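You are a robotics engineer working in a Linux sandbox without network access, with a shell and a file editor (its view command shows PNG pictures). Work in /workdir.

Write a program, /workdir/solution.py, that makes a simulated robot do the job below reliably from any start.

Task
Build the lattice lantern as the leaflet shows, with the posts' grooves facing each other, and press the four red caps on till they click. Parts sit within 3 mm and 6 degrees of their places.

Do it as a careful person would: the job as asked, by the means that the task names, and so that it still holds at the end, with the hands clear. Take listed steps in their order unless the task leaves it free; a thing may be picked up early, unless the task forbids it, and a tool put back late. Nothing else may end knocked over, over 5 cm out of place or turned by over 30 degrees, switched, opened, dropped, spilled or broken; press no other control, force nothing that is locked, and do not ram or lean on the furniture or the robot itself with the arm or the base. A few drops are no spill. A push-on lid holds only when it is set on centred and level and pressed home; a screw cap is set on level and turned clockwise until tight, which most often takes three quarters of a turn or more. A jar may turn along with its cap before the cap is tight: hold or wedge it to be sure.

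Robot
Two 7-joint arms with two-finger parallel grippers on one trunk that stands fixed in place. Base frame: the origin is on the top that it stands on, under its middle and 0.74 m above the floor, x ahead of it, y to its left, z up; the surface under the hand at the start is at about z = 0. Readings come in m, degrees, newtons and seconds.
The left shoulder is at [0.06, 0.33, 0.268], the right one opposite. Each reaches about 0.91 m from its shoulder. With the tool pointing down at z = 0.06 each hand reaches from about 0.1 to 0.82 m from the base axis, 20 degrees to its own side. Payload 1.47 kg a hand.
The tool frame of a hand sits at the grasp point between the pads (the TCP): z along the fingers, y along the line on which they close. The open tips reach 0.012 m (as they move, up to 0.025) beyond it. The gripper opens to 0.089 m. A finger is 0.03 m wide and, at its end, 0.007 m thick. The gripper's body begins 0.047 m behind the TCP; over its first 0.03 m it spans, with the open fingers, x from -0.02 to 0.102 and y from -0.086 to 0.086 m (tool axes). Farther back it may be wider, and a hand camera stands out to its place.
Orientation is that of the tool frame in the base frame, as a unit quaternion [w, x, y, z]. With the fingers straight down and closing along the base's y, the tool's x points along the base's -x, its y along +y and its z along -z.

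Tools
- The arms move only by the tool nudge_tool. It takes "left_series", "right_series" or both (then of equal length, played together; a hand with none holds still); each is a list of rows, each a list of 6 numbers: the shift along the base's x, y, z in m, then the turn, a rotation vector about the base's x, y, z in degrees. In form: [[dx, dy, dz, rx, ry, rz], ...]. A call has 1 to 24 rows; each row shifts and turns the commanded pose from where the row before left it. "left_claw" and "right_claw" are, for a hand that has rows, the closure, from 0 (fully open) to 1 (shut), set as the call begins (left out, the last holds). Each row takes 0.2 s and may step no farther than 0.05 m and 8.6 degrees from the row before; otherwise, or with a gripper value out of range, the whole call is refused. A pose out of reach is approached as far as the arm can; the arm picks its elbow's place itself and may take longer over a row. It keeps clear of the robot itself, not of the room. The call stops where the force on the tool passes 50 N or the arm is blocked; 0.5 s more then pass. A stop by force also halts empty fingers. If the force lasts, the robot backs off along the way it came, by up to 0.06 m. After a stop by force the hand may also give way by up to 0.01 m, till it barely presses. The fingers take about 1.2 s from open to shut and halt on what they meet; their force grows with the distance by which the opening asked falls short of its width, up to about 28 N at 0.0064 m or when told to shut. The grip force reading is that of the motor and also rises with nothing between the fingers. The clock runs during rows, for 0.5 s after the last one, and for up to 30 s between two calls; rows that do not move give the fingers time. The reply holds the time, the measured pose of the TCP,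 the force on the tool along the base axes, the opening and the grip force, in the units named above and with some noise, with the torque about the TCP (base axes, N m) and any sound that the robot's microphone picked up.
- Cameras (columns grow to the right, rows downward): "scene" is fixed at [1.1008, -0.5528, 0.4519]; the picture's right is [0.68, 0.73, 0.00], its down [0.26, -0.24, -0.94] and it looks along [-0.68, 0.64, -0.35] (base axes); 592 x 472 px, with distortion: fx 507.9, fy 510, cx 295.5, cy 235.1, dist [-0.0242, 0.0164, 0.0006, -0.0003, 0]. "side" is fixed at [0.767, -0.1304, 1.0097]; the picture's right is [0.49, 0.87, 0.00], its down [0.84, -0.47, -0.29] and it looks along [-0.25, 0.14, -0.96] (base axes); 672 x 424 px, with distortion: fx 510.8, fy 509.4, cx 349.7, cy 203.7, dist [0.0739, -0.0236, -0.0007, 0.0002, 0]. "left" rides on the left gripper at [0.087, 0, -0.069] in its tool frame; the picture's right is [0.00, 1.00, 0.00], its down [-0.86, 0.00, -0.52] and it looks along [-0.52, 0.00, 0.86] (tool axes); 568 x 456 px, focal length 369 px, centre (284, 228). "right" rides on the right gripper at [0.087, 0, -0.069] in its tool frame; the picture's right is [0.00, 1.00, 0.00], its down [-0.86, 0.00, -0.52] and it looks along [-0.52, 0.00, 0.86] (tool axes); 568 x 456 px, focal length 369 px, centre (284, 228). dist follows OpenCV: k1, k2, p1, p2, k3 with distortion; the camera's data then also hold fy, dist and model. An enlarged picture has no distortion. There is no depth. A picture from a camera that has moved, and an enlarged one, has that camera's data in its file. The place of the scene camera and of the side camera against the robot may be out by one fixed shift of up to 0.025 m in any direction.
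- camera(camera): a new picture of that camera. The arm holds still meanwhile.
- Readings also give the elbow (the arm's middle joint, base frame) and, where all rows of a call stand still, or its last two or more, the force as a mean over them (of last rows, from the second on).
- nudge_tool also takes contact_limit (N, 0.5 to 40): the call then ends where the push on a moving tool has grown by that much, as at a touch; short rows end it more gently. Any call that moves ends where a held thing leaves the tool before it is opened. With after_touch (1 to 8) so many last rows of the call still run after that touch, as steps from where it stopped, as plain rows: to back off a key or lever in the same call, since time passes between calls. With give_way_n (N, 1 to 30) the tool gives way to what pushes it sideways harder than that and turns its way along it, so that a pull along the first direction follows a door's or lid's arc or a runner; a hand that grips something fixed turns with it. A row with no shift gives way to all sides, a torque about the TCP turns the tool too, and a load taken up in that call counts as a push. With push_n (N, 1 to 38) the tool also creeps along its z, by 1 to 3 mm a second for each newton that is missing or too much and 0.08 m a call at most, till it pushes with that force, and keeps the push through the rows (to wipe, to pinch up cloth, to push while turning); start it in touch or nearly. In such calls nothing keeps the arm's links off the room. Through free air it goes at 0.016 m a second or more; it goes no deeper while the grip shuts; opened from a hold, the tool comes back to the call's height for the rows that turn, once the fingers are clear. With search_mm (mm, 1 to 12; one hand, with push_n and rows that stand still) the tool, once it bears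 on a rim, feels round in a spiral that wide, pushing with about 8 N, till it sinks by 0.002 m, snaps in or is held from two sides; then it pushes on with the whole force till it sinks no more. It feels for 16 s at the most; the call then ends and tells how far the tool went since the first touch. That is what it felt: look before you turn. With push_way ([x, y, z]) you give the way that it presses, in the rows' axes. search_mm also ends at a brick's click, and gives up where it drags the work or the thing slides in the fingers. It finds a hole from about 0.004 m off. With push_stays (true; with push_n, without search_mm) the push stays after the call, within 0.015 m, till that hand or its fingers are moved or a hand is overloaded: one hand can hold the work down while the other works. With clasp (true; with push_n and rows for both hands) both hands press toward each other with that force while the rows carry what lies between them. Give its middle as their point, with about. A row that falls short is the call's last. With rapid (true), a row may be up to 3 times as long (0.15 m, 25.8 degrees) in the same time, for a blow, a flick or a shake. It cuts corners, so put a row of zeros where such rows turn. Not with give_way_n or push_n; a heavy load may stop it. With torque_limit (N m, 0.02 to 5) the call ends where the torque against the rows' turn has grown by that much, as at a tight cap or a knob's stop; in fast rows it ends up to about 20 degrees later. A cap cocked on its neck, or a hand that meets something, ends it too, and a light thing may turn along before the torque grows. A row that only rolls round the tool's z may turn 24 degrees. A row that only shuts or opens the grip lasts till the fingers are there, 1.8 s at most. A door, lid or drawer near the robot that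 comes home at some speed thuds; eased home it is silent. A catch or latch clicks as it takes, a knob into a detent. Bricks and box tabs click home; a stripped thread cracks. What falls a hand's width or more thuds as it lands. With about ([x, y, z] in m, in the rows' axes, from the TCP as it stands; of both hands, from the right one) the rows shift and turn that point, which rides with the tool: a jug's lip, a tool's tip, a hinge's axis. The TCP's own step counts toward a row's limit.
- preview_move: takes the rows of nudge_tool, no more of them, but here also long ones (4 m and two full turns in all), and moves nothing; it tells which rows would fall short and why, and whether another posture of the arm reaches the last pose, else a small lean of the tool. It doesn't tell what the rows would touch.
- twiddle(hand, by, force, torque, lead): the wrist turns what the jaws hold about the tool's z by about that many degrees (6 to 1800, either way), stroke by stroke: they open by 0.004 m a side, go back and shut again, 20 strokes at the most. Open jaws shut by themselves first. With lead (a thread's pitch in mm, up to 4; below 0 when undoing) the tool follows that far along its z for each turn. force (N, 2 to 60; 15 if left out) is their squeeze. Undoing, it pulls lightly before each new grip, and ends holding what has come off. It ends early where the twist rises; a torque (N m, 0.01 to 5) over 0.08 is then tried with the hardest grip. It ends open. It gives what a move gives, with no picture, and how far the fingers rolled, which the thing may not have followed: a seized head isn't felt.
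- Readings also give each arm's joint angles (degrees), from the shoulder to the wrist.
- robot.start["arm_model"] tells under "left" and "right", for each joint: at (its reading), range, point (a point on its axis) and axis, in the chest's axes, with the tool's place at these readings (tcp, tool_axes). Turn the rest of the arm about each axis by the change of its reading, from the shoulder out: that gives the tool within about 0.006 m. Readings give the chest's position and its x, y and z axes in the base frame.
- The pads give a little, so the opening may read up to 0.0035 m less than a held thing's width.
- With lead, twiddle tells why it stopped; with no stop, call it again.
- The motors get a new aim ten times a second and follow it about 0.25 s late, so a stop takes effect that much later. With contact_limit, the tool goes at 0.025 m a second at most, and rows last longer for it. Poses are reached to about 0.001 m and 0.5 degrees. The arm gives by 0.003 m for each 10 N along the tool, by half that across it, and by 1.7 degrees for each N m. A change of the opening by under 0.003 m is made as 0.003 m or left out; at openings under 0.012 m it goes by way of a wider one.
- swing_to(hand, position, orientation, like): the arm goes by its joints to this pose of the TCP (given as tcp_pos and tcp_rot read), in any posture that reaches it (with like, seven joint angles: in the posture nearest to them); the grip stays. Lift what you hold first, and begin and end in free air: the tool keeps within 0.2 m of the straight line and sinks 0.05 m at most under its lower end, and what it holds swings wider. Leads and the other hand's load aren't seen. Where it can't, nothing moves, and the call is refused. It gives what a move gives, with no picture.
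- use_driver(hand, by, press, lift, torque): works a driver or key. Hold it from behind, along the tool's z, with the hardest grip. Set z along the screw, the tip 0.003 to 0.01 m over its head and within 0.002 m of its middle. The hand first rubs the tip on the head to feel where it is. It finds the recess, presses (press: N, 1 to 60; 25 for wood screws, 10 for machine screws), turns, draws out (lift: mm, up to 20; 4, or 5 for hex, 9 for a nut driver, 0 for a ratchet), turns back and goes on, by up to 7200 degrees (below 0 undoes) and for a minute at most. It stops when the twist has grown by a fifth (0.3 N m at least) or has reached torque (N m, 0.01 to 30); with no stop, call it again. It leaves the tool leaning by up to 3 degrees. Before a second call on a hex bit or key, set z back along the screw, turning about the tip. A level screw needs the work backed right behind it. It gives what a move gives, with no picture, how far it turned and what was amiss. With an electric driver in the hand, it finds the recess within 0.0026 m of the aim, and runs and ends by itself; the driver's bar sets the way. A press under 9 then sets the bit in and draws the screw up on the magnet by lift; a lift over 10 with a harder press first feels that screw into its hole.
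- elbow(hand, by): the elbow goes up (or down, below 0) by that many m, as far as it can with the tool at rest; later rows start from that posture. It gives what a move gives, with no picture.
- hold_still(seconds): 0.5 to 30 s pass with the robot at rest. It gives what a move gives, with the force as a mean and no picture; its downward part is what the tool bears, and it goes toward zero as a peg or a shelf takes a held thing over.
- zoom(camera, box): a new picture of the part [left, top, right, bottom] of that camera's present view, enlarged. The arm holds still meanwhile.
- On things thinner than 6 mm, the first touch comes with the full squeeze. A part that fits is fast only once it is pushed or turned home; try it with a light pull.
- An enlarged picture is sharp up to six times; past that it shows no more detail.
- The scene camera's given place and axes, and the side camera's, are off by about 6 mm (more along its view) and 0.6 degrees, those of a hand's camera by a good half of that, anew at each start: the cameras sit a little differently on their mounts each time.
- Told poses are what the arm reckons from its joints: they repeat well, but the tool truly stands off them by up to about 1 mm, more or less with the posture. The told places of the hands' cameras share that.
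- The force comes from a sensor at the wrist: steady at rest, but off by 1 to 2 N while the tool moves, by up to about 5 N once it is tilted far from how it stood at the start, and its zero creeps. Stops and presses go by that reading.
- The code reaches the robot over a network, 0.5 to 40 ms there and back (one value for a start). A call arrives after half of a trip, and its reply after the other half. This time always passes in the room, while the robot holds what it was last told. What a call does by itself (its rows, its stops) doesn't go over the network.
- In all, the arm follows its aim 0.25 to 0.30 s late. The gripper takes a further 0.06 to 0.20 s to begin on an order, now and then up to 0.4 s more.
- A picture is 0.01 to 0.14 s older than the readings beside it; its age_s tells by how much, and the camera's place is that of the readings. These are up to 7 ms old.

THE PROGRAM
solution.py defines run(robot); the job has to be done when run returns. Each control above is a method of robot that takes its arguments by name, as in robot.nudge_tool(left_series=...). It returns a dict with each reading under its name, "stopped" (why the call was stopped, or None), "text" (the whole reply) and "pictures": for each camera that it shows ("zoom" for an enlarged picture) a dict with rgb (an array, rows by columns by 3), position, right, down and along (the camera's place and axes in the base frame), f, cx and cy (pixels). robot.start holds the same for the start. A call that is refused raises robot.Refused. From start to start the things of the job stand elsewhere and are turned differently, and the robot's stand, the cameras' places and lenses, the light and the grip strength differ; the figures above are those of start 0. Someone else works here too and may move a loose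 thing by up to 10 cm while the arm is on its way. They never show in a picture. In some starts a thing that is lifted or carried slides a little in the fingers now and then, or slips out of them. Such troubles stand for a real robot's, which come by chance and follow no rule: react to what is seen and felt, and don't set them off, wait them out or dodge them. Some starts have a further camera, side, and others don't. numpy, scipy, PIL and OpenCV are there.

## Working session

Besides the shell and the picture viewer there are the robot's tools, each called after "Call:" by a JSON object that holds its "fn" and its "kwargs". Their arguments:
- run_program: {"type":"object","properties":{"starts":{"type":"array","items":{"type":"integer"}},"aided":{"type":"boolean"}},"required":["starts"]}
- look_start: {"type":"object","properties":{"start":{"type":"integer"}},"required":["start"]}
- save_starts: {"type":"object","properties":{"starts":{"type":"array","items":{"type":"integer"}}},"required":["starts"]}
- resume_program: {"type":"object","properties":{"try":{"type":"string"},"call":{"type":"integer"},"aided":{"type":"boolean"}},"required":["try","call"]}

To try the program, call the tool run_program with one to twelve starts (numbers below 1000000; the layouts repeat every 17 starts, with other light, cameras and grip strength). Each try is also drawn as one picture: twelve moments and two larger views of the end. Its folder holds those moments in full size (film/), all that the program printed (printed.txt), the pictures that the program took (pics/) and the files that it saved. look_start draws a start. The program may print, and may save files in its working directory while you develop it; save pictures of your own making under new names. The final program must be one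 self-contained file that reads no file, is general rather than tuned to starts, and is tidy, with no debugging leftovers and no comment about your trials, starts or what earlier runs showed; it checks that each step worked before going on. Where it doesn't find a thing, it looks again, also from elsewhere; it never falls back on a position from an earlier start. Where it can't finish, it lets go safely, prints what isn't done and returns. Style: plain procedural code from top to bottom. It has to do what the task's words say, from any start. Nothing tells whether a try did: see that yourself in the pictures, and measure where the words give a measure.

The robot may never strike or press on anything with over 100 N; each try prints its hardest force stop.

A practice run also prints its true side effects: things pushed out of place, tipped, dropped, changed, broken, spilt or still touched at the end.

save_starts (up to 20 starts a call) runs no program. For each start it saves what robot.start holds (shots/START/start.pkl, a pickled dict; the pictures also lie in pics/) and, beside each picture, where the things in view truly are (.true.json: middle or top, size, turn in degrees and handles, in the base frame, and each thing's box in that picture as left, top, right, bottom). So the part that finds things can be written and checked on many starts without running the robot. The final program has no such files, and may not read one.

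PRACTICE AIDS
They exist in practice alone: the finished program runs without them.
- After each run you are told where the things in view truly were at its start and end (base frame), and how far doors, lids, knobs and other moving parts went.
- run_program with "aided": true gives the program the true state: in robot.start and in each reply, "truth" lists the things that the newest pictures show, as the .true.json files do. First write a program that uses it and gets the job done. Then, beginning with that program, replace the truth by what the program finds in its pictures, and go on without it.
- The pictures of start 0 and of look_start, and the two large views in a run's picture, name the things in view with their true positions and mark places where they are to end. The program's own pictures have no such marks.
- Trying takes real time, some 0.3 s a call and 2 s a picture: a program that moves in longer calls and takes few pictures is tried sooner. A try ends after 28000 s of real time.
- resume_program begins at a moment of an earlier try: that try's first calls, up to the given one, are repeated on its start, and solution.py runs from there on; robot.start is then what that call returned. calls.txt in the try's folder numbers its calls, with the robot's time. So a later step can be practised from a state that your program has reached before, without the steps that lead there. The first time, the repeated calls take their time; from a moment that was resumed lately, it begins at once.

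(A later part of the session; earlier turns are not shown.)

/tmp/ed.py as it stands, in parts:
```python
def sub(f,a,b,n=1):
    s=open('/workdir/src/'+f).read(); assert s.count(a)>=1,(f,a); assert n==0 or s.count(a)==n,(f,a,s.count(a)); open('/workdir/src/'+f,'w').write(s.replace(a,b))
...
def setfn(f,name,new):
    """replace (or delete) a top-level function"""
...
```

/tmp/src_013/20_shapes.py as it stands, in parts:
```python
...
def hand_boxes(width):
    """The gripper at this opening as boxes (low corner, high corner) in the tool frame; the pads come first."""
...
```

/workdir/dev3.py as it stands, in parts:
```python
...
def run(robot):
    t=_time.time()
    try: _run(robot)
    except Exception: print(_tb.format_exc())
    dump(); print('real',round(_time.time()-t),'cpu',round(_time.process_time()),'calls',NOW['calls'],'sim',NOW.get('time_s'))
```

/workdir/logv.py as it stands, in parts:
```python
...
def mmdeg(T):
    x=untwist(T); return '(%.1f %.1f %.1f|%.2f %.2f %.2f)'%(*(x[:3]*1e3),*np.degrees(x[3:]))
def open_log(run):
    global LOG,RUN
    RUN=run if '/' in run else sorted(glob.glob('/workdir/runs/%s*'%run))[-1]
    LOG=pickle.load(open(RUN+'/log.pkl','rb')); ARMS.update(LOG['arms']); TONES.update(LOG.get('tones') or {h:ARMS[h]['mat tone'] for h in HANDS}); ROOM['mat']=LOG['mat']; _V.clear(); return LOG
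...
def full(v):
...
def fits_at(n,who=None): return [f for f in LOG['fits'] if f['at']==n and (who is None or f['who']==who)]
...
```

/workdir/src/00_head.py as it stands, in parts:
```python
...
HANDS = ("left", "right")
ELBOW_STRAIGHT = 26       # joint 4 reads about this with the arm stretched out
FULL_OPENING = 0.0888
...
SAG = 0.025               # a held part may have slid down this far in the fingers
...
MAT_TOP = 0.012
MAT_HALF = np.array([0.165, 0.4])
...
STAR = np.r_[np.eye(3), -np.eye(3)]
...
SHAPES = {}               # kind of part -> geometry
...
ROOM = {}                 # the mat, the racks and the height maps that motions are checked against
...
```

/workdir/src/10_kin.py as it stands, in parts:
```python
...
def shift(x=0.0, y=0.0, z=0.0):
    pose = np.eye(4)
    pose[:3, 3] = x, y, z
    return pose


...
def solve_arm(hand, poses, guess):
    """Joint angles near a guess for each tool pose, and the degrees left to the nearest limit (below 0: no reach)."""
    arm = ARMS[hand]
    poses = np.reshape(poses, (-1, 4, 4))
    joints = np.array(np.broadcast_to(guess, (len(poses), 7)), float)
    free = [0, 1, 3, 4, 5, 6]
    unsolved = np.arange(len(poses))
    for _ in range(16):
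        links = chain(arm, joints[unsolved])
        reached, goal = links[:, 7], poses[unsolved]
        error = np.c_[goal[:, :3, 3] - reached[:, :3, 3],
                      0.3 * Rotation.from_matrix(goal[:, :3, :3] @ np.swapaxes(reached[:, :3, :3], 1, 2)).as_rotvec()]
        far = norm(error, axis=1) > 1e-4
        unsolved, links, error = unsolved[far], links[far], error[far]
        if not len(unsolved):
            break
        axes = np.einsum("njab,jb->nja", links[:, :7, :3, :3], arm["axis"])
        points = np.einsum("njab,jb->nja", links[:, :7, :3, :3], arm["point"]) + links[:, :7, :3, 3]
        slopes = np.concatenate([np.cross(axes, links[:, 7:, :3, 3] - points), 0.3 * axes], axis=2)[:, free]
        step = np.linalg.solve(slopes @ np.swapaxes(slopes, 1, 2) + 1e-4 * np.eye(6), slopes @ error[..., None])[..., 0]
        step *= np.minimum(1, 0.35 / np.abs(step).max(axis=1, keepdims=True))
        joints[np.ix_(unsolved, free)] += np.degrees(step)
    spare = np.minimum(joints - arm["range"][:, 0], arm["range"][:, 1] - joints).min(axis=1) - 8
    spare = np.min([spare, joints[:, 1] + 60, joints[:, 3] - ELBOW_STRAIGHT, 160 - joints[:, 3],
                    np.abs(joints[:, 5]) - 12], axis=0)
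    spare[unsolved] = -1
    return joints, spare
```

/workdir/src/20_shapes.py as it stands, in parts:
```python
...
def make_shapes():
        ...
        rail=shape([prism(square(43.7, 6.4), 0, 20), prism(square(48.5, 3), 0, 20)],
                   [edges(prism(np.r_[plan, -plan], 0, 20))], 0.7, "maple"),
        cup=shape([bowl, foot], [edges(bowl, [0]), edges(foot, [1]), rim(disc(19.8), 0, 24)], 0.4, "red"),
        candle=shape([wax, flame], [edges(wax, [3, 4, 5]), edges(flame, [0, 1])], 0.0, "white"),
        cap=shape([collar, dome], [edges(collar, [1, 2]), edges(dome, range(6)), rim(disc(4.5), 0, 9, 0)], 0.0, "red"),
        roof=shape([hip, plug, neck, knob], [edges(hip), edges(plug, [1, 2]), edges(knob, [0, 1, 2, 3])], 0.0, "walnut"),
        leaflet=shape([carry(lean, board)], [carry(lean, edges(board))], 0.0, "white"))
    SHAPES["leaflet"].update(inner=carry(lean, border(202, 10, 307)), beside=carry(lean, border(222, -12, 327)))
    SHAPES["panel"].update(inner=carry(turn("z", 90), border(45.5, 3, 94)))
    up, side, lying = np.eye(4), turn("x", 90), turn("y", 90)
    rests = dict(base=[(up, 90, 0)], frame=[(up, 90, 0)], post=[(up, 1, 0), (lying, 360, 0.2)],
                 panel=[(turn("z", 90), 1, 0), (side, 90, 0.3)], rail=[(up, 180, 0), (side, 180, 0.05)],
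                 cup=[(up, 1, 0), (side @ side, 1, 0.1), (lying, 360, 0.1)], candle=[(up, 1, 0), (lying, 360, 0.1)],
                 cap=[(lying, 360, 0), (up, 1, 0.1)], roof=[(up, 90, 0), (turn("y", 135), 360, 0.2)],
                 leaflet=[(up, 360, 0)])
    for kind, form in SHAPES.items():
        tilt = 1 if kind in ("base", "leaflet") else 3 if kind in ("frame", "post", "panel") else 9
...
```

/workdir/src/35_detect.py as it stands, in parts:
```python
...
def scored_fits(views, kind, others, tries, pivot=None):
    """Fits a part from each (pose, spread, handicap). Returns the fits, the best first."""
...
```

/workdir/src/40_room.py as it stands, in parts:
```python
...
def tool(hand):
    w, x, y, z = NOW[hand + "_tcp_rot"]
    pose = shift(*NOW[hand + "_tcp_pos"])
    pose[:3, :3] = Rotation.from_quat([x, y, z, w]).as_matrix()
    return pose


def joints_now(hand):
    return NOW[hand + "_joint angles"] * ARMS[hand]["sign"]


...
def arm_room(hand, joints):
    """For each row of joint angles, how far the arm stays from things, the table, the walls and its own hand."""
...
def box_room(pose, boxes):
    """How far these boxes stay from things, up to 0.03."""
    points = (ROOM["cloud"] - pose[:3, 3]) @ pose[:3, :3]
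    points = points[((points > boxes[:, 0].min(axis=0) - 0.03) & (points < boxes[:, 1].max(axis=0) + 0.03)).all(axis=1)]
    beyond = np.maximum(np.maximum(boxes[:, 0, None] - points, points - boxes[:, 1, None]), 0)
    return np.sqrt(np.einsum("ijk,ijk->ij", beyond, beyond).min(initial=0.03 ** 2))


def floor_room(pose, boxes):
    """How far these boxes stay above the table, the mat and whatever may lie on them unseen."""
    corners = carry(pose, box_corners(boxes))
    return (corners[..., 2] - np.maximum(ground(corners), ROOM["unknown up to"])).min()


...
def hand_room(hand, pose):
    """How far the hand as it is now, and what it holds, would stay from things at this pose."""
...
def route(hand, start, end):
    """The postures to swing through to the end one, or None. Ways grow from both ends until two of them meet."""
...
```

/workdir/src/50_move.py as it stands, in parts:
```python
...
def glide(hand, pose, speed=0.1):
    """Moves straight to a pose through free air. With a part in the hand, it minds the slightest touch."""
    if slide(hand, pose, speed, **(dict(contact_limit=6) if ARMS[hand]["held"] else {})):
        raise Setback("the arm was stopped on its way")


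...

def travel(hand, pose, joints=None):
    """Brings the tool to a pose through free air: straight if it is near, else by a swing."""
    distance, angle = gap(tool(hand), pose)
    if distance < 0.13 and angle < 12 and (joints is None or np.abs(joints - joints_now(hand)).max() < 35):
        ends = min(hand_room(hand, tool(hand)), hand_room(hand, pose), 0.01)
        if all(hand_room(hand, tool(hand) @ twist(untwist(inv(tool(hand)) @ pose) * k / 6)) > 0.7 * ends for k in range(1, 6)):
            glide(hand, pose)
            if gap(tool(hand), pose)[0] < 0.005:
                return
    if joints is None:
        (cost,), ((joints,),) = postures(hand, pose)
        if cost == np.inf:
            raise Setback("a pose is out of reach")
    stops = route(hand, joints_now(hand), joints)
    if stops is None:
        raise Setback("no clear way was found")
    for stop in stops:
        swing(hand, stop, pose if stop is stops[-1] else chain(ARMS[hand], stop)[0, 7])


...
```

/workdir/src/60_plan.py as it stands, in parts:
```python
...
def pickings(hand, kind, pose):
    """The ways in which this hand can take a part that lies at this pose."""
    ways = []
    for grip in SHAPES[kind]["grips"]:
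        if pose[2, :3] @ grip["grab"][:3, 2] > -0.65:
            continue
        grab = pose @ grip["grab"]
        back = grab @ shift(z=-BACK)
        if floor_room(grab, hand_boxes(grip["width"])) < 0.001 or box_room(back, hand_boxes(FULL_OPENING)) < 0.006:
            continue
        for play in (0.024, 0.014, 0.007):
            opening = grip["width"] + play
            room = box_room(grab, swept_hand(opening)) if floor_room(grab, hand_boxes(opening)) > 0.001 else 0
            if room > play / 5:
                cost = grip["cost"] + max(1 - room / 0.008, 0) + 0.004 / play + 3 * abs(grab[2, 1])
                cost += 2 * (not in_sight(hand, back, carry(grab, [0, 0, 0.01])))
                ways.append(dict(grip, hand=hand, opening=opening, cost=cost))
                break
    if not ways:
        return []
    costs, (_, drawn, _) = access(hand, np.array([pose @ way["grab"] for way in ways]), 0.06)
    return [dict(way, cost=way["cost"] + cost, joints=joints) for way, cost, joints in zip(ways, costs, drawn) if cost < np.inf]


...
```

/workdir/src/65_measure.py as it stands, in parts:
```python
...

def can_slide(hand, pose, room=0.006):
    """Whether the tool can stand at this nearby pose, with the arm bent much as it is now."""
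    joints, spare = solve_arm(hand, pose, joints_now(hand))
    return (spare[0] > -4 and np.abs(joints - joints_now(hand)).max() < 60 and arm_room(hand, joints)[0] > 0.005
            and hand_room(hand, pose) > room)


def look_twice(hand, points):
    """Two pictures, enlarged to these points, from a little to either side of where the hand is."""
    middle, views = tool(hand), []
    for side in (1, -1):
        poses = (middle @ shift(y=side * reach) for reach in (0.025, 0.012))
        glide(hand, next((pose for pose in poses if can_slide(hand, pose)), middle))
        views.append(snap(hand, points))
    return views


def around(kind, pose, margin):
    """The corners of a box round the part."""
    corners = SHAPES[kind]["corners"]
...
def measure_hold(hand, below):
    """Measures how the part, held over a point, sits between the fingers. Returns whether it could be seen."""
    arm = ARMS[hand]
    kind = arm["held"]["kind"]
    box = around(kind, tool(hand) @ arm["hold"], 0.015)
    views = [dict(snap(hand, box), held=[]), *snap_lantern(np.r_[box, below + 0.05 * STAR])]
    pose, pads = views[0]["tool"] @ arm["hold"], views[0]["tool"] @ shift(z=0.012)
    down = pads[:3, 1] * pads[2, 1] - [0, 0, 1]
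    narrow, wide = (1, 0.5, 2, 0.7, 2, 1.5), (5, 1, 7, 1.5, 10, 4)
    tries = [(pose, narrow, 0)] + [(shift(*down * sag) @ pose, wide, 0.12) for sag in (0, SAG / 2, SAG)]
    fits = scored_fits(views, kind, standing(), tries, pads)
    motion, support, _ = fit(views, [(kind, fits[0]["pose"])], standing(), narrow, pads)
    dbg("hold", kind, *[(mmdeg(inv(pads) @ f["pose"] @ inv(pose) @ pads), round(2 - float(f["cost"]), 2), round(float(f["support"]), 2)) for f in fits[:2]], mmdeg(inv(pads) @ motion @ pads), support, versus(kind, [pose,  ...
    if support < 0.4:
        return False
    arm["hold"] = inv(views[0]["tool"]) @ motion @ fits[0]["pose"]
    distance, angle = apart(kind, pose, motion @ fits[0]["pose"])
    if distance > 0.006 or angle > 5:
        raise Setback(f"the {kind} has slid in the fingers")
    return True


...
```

View /workdir/v/a.png

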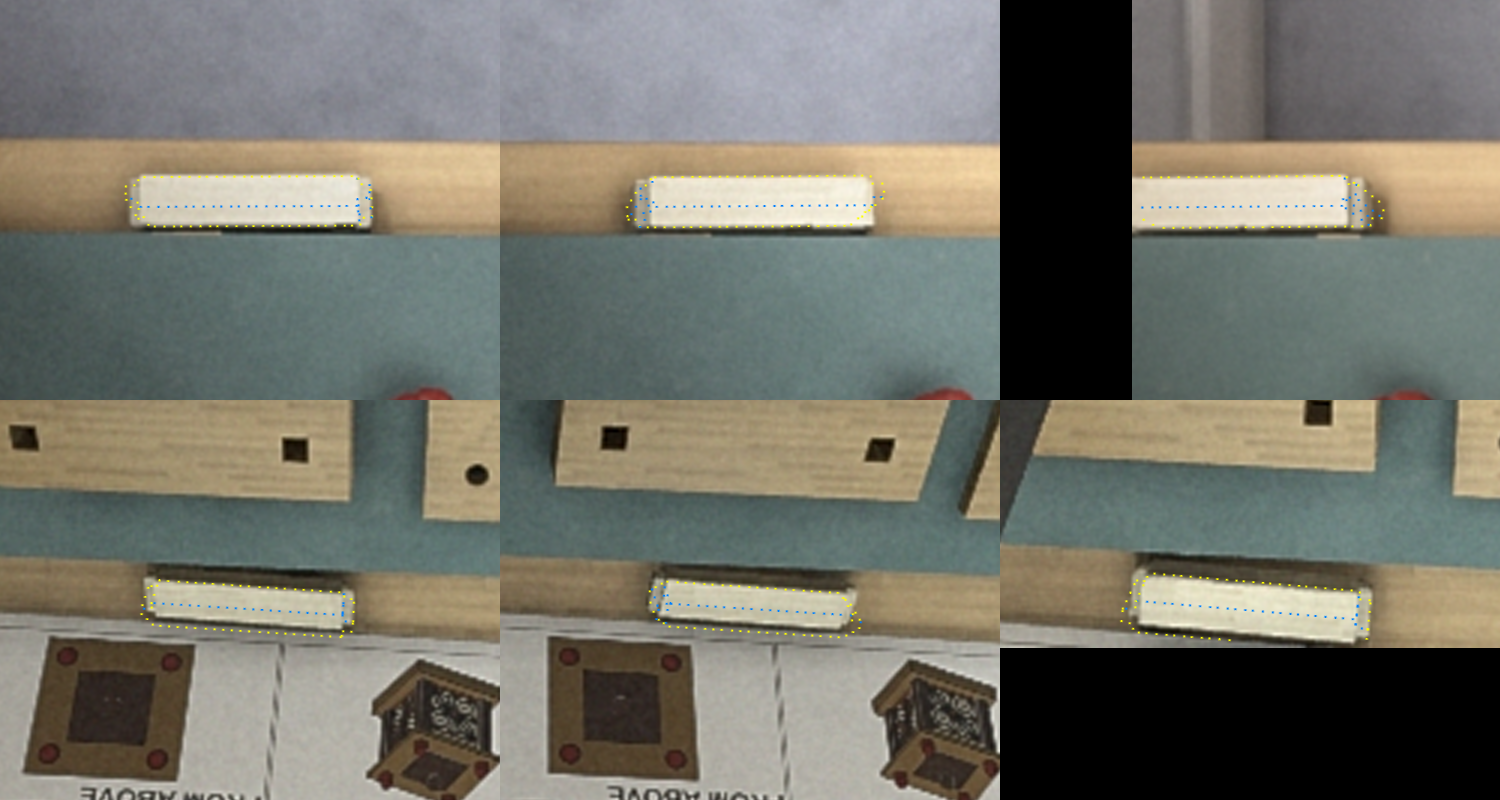

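```bash
cd /workdir && cp -r src /tmp/src_020 && cat > /tmp/e1.py <<'E'
exec(open('/tmp/ed.py').read())
sub('00_head.py','ELBOW_STRAIGHT = 26       # joint 4 reads about this with the arm stretched out','ELBOW_BENT = 44           # joint 4 stays above this; with the arm straighter, the elbow wanders')
sub('10_kin.py','ELBOW_STRAIGHT','ELBOW_BENT')
sub('20_shapes.py','''    SHAPES["panel"].update(inner=''','''    SHAPES["candle"].update(middle=np.array([0, 0, 0.0165]), radius=0.033)
    SHAPES["panel"].update(inner=''')
# ground with margin and the boards' tops
setfn('35_detect.py','ground','''
def ground(points, margin=0.0):
    """The height of the mat, grown by margin, or of the table under points."""
    local = (points[..., :2] - ROOM["mat"][:2, 3]) @ ROOM["mat"][:2, :2]
    return MAT_TOP * (np.abs(local) < MAT_HALF + margin).all(axis=-1)
''')
sub('40_room.py','np.maximum(ground(corners), ROOM["unknown up to"])','np.maximum(ground(corners, 0.002), ROOM["unknown up to"])')
sub('60_plan.py','''        for play in (0.024, 0.014, 0.007):
            opening''','''        if any(box_room(shift(z=z) @ grab, hand_boxes(grip["width"])) < 0.003 for z in (0.025, 0.05, 0.075)):
            continue
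        for play in (0.024, 0.014, 0.007):
            opening''')
sub('50_move.py','''    stops = route(hand, joints_now(hand), joints)
''','''    back_off(hand)
    stops = route(hand, joints_now(hand), joints)
''')
sub('50_move.py','''def travel(hand''','''def can_slide(hand, pose, room=0.006):
    """Whether the tool can stand at this nearby pose, with the arm bent much as it is now."""
    joints, spare = solve_arm(hand, pose, joints_now(hand))
    return (spare[0] > -4 and np.abs(joints - joints_now(hand)).max() < 60 and arm_room(hand, joints)[0] > 0.005
            and hand_room(hand, pose) > room)


def back_off(hand):
    """Moves a hand that stands very close to something to where it has more room."""
    now = tool(hand)
    room = hand_room(hand, now)
    if room < 0.005:
        for reach, way in product((0.02, 0.04, 0.07, 0.11), [(0, 0, 1), -now[:3, 2], *STAR]):
            poses = [shift(*np.multiply(way, part)) @ now for part in np.linspace(0, reach, 7)[1:]]
            if can_slide(hand, poses[-1], 0.008) and all(hand_room(hand, pose) >= 0.9 * room for pose in poses):
                return glide(hand, poses[-1], 0.04)


def travel(hand''')
setfn('65_measure.py','can_slide','')
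sub('65_measure.py','''    down = pads[:3, 1] * pads[2, 1] - [0, 0, 1]
    narrow, wide = (1, 0.5, 2, 0.7, 2, 1.5), (5, 1, 7, 1.5, 10, 4)
    tries = [(pose, narrow, 0)] + [(shift(*down * sag) @ pose, wide, 0.12) for sag in (0, SAG / 2, SAG)]
''','''    down = pads[:3, 1] * pads[2, 1] - [0, 0, 1]
    slips = [*(SAG / 2 * pads[:3, :3] @ [x, 0, z] for x, z in product((0, 1, -1), repeat=2)), SAG * down]
    narrow, wide = (1, 0.5, 2, 0.7, 2, 1.5), (5, 1, 5, 1.5, 8, 4)
    tries = [(pose, narrow, 0)] + [(shift(*slip) @ pose, wide, 0.12) for slip in slips]
''')
E
python /tmp/e1.py && cat > /tmp/a.py <<'E'
exec(open('/workdir/logv.py').read())
import sys
def redo(run,only=None):
    open_log(run)
    for f in LOG['fits']:
        if f['who']!='measure_hold' or (only and f['at'] not in only): continue
        f0=fits_at(f['at'],'scored_fits')[0]; views=[full(v) for v in f['views']]; kind,pose=f0['items'][0]; pads=f0['pivot']
        t=time.time()
        down = pads[:3, 1] * pads[2, 1] - [0, 0, 1]
        slips = [*(SAG / 2 * pads[:3, :3] @ [x, 0, z] for x, z in product((0, 1, -1), repeat=2)), SAG * down]
        narrow, wide = (1, 0.5, 2, 0.7, 2, 1.5), (5, 1, 5, 1.5, 8, 4)
        tries = [(pose, narrow, 0)] + [(shift(*slip) @ pose, wide, 0.12) for slip in slips]
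        fits = scored_fits(views, kind, f['others'], tries, pads)
        print(run[-2:],f['at'],kind,*[(mmdeg(inv(pads) @ x["pose"] @ inv(pose) @ pads), round(2 - float(x["cost"]), 2), round(float(x["support"]), 2)) for x in fits[:3]],round(time.time()-t,1))
redo('020_start34',(955,968,986,992)); redo('020_start42',(1223,)); redo('020_start44',(369,1177)); redo('020_start35')
E
python /tmp/a.py; grep -E "hold cap|feel|SETB" runs/020_start44/dbg.txt | tail -14 | cut -c1-220
```

```text
34 955 cap ('(17.8 -0.0 1.1|0.03 -9.24 0.16)', 1.5, 0.7) ('(17.9 -0.0 1.0|0.03 -9.21 0.16)', 1.46, 0.66) ('(17.9 -0.0 1.0|0.03 -9.18 0.15)', 1.46, 0.66) 0.5
34 968 cap ('(17.9 -0.0 1.1|0.01 -9.29 0.04)', 1.47, 0.67) ('(15.0 0.0 4.5|-0.03 0.09 -0.09)', 1.27, 0.59) ('(2.0 0.0 14.1|-0.07 -2.11 -0.01)', 0.85, 0.28) 0.5
34 986 cap ('(16.8 0.1 -1.4|-0.09 -6.31 0.09)', 1.66, 0.86) ('(16.8 0.1 -1.4|-0.11 -6.29 0.10)', 1.66, 0.86) ('(9.7 0.0 6.3|-0.01 -13.40 -0.01)', 0.99, 0.42) 0.5
34 992 cap ('(16.6 0.0 -1.2|-0.11 -6.47 -0.05)', 1.37, 0.61) ('(10.0 0.1 7.7|-0.24 7.21 -1.49)', 1.13, 0.48) ('(2.3 0.1 20.4|-0.04 5.08 -1.53)', 0.93, 0.39) 0.5
42 1223 cap ('(0.2 0.1 1.2|-0.03 0.14 -0.01)', 1.24, 0.36) ('(2.7 -0.2 -0.9|0.05 -2.25 -0.07)', 1.22, 0.5) ('(12.2 -0.3 -12.5|-0.05 -1.56 -0.55)', 1.1, 0.5) 0.4
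44 369 post ('(0.8 0.2 21.1|-0.22 -0.07 0.15)', 1.65, 0.96) ('(0.8 0.2 21.0|-0.23 -0.08 0.06)', 1.65, 0.96) ('(0.8 0.2 21.1|-0.22 -0.05 0.15)', 1.65, 0.96) 0.9
35 102 cup ('(0.9 -0.1 -0.1|0.18 -0.02 -0.34)', 1.88, 0.94) ('(0.9 -0.1 -0.0|0.20 -0.04 -0.15)', 1.78, 0.96) ('(0.9 -0.1 -0.1|0.22 -0.01 -1.40)', 1.78, 0.96) 0.8
35 151 candle ('(-1.3 -0.1 0.6|-0.09 0.83 -0.12)', 1.55, 0.9) ('(-1.6 -0.1 0.9|-0.12 1.35 -0.62)', 1.39, 0.87) ('(-1.7 -0.1 1.0|-0.11 1.44 -0.63)', 1.38, 0.85) 0.8
35 207 post ('(-0.0 -0.0 -0.9|-0.07 0.15 -0.43)', 1.78, 0.93) ('(0.4 -0.0 -0.9|-0.12 -0.20 -0.80)', 1.67, 0.95) ('(0.0 -0.0 -0.9|-0.07 0.11 -0.52)', 1.67, 0.94) 1.0
35 256 post ('(-0.7 -0.2 0.0|-0.31 -0.13 -0.43)', 1.82, 0.97) ('(-0.3 -0.1 -0.0|-0.26 -0.41 -0.69)', 1.7, 0.97) ('(-0.7 -0.2 0.1|-0.32 -0.11 -0.44)', 1.7, 0.97) 1.1
35 317 post ('(0.1 -0.1 1.1|0.22 -0.68 0.34)', 1.81, 0.96) ('(0.1 -0.2 1.1|0.23 -0.66 0.37)', 1.69, 0.97) ('(0.0 -0.1 1.1|0.23 -0.65 0.34)', 1.69, 0.97) 1.0
35 366 post ('(0.6 -0.2 24.6|0.34 -0.62 -0.57)', 1.65, 0.96) ('(0.6 -0.2 24.6|0.33 -0.63 -0.62)', 1.65, 0.96) ('(0.6 -0.2 24.6|0.34 -0.62 -0.57)', 1.65, 0.96) 0.8
35 379 post ('(-0.1 0.0 0.0|-0.02 -0.12 -0.22)', 1.71, 0.96) ('(-0.1 0.0 0.0|-0.02 -0.09 -0.24)', 1.59, 0.96) ('(-0.1 0.0 0.0|-0.02 -0.10 -0.26)', 1.59, 0.96) 1.0
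35 429 panel ('(0.0 -0.3 10.8|0.00 -0.29 0.31)', 1.26, 0.89) ('(0.1 -0.2 10.8|-0.01 -0.30 0.28)', 1.26, 0.89) ('(0.1 -0.2 10.8|-0.01 -0.29 0.29)', 1.26, 0.89) 0.8
35 443 panel ('(0.2 -0.2 0.0|0.04 0.18 0.16)', 1.46, 0.93) ('(0.2 -0.2 0.0|0.04 0.18 0.16)', 1.35, 0.94) ('(0.2 -0.2 0.0|0.05 0.19 0.17)', 1.34, 0.93) 0.9
35 514 panel ('(-0.4 0.3 -0.3|0.02 0.12 -0.53)', 1.42, 0.96) ('(-0.6 0.4 -0.5|0.01 0.33 -0.66)', 1.3, 0.96) ('(-0.7 0.4 -0.5|0.01 0.33 -0.66)', 1.3, 0.96) 0.9
35 566 panel ('(-0.1 -0.1 -1.1|-0.05 0.00 0.15)', 1.43, 0.93) ('(-0.1 -0.2 -1.1|-0.05 0.01 0.16)', 1.31, 0.93) ('(-0.1 -0.2 -1.1|-0.05 0.00 0.16)', 1.31, 0.93) 0.8
35 620 panel ('(-0.2 0.1 -0.1|0.14 -0.15 -0.45)', 1.46, 0.9) ('(-0.2 0.1 -0.2|0.17 -0.14 -0.44)', 1.36, 0.92) ('(-0.2 0.1 -0.1|0.15 -0.15 -0.46)', 1.34, 0.9) 0.8
35 677 rail ('(0.1 -0.5 -1.2|-0.01 0.47 0.27)', 1.64, 0.85) ('(0.2 -0.5 -1.2|-0.02 0.49 0.31)', 1.51, 0.85) ('(0.2 -0.5 -1.2|-0.04 0.48 0.30)', 1.51, 0.85) 0.9
35 730 rail ('(-0.6 -0.1 3.5|0.17 -0.60 0.08)', 1.68, 0.86) ('(-0.7 -0.1 3.5|0.20 -0.62 0.06)', 1.58, 0.89) ('(-0.6 -0.1 3.5|0.26 -0.60 0.08)', 1.58, 0.88) 0.8
35 784 rail ('(0.5 0.2 -1.5|-0.01 0.30 -0.23)', 1.66, 0.88) ('(0.4 0.0 -1.2|0.31 -1.12 -0.07)', 1.55, 0.89) ('(0.5 0.2 -1.5|-0.02 0.31 -0.24)', 1.54, 0.88) 0.8
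35 836 rail ('(0.3 -0.0 0.4|-0.28 -0.10 -0.22)', 1.43, 0.87) ('(0.3 -0.0 0.4|-0.36 -0.10 -0.22)', 1.32, 0.87) ('(0.3 -0.0 0.4|-0.35 -0.10 -0.22)', 1.32, 0.87) 0.8
35 889 frame ('(0.2 -0.1 -0.1|-0.07 -0.06 -0.11)', 1.48, 0.96) ('(0.2 -0.1 -0.1|-0.07 -0.06 -0.11)', 1.36, 0.96) ('(0.2 -0.1 -0.1|-0.07 -0.06 -0.11)', 1.36, 0.96) 1.2
35 942 cap ('(-0.4 0.1 -0.2|-0.02 -1.25 0.93)', 1.7, 0.78) ('(1.9 -0.2 -2.2|-0.00 0.22 -0.03)', 1.63, 0.85) ('(3.0 -0.4 -3.1|-0.00 0.81 -0.85)', 1.59, 0.83) 0.5
35 1027 cap ('(1.5 0.0 -1.0|-0.00 0.59 0.53)', 1.65, 0.85) ('(2.1 0.1 -1.6|-0.01 1.05 0.78)', 1.52, 0.85) ('(2.3 0.1 -1.8|0.01 1.27 0.80)', 1.52, 0.85) 0.4
35 1096 cap ('(0.8 -0.1 -0.4|0.02 0.21 -0.02)', 1.69, 0.86) ('(1.1 -0.1 -0.7|-0.01 0.48 0.04)', 1.57, 0.85) ('(1.4 -0.1 -1.0|-0.03 0.72 0.07)', 1.57, 0.85) 0.4
35 1156 cap ('(-0.6 -0.1 1.1|0.01 -0.14 0.25)', 1.8, 0.91) ('(-0.7 -0.1 1.2|0.02 -0.13 0.31)', 1.68, 0.91) ('(-0.7 -0.1 1.1|0.02 -0.14 0.29)', 1.68, 0.91) 0.5
35 1193 cap ('(0.3 -0.2 1.9|0.06 -0.15 -0.16)', 1.55, 0.72) ('(2.3 -0.1 0.0|0.05 1.10 0.20)', 1.47, 0.79) ('(0.3 -0.3 1.9|0.13 -0.29 -0.55)', 1.35, 0.64) 0.5
35 1278 roof ('(-0.6 -0.2 -0.4|0.18 0.40 -0.27)', 1.77, 0.96) ('(-0.6 -0.2 -0.4|0.18 0.41 -0.27)', 1.65, 0.97) ('(-0.6 -0.2 -0.4|0.18 0.41 -0.27)', 1.65, 0.97) 1.1
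[1006 1319s] hold cap ('(1.1 -0.0 -0.3|0.04 0.92 0.04)', 1.62, 0.82) ('(1.7 -0.1 -0.9|0.03 1.40 -0.09)', 1.5, 0.82) (0.4 -0.0 -0.4|0.02 0.32 -0.13) 0.8529 
[1012 1329s] feel (0, 0) off [ 0.2 -0.8  0.  -0.2 -0.2 -0.3] sunk 6.909 force [-0.1  0.3  0. ] [32. -4.  1.]
[1072 1411s] hold cap ('(-0.5 -0.0 0.6|0.01 1.06 -0.09)', 1.38, 0.91) ('(-0.5 -0.0 0.6|0.00 1.08 -0.10)', 1.26, 0.91) (-0.0 0.0 0.1|-0.00 0.03 -0.03) 0.9057 
[1078 1421s] feel (0, 0) off [ 0.2 -0.3  0.2 -0.2 -0.3  0.2] sunk 5.8157 force [ 0.1 -0.1  0.1] [ 29. -14.   6.]
[1141 1502s] hold cap ('(0.7 -0.1 2.3|0.02 2.66 0.27)', 1.23, 0.67) ('(2.2 0.1 0.1|-0.01 1.99 -0.59)', 1.12, 0.69) (-0.1 -0.0 0.1|0.02 0.22 0.17) 0.6707 
[1147 1511s] feel (0, 0) off [-0.3  0.1 -0.9 -0.1 -0.1  0.3] sunk -0.267 force [ 0.1 -0.6  0.7] [ 10.   7. -43.]
[1154 1518s] feel (0, 1) off [-0.2  0.5  0.1  0.2  0.3  0.4] sunk -0.4867 force [0.6 0.3 0.4] [ 13.   9. -35.]
[1161 1526s] feel (0, -1) off [ 0.1 -0.5  0.  -0.1  0.  -0.2] sunk 0.0585 force [0.  0.4 0.5] [  8.   7. -41.]
[1168 1534s] feel (1, 0) off [ 0.3 -0.3 -0.2  0.  -0.1 -0.3] sunk -0.196 force [ 0.2 -0.3  1. ] [  5.   4. -41.]
[1175 1541s] feel (-1, 0) off [ 0.4 -0.4  0.4  0.3  0.3 -0.3] sunk -0.3962 force [ 0.2  0.2 -0.2] [ 10.   7. -40.]
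[1177 1544s] SETBACK the cap did not go in
[1190 1555s] hold cap ('(0.8 0.2 -1.1|-0.06 -0.36 -1.05)', 1.48, 0.91) ('(0.8 0.3 -1.2|-0.06 -0.48 -1.48)', 1.35, 0.9) (0.0 0.1 -0.1|-0.02 -0.09 -0.38) 0.9024 
[1196 1565s] feel (0, 0) off [ 0.1 -0.4  0.4  0.5 -0.1  0.2] sunk 5.572 force [0.  0.2 0. ] [  7.   5. -44.]
[1264 1654s] feel (0, 0) off [ 0.5 -0.3  0.1 -0.2  0.3 -0. ] sunk 5.962 force [ 0.2 -0.3  0. ] [ 26. -24.  -6.]
```

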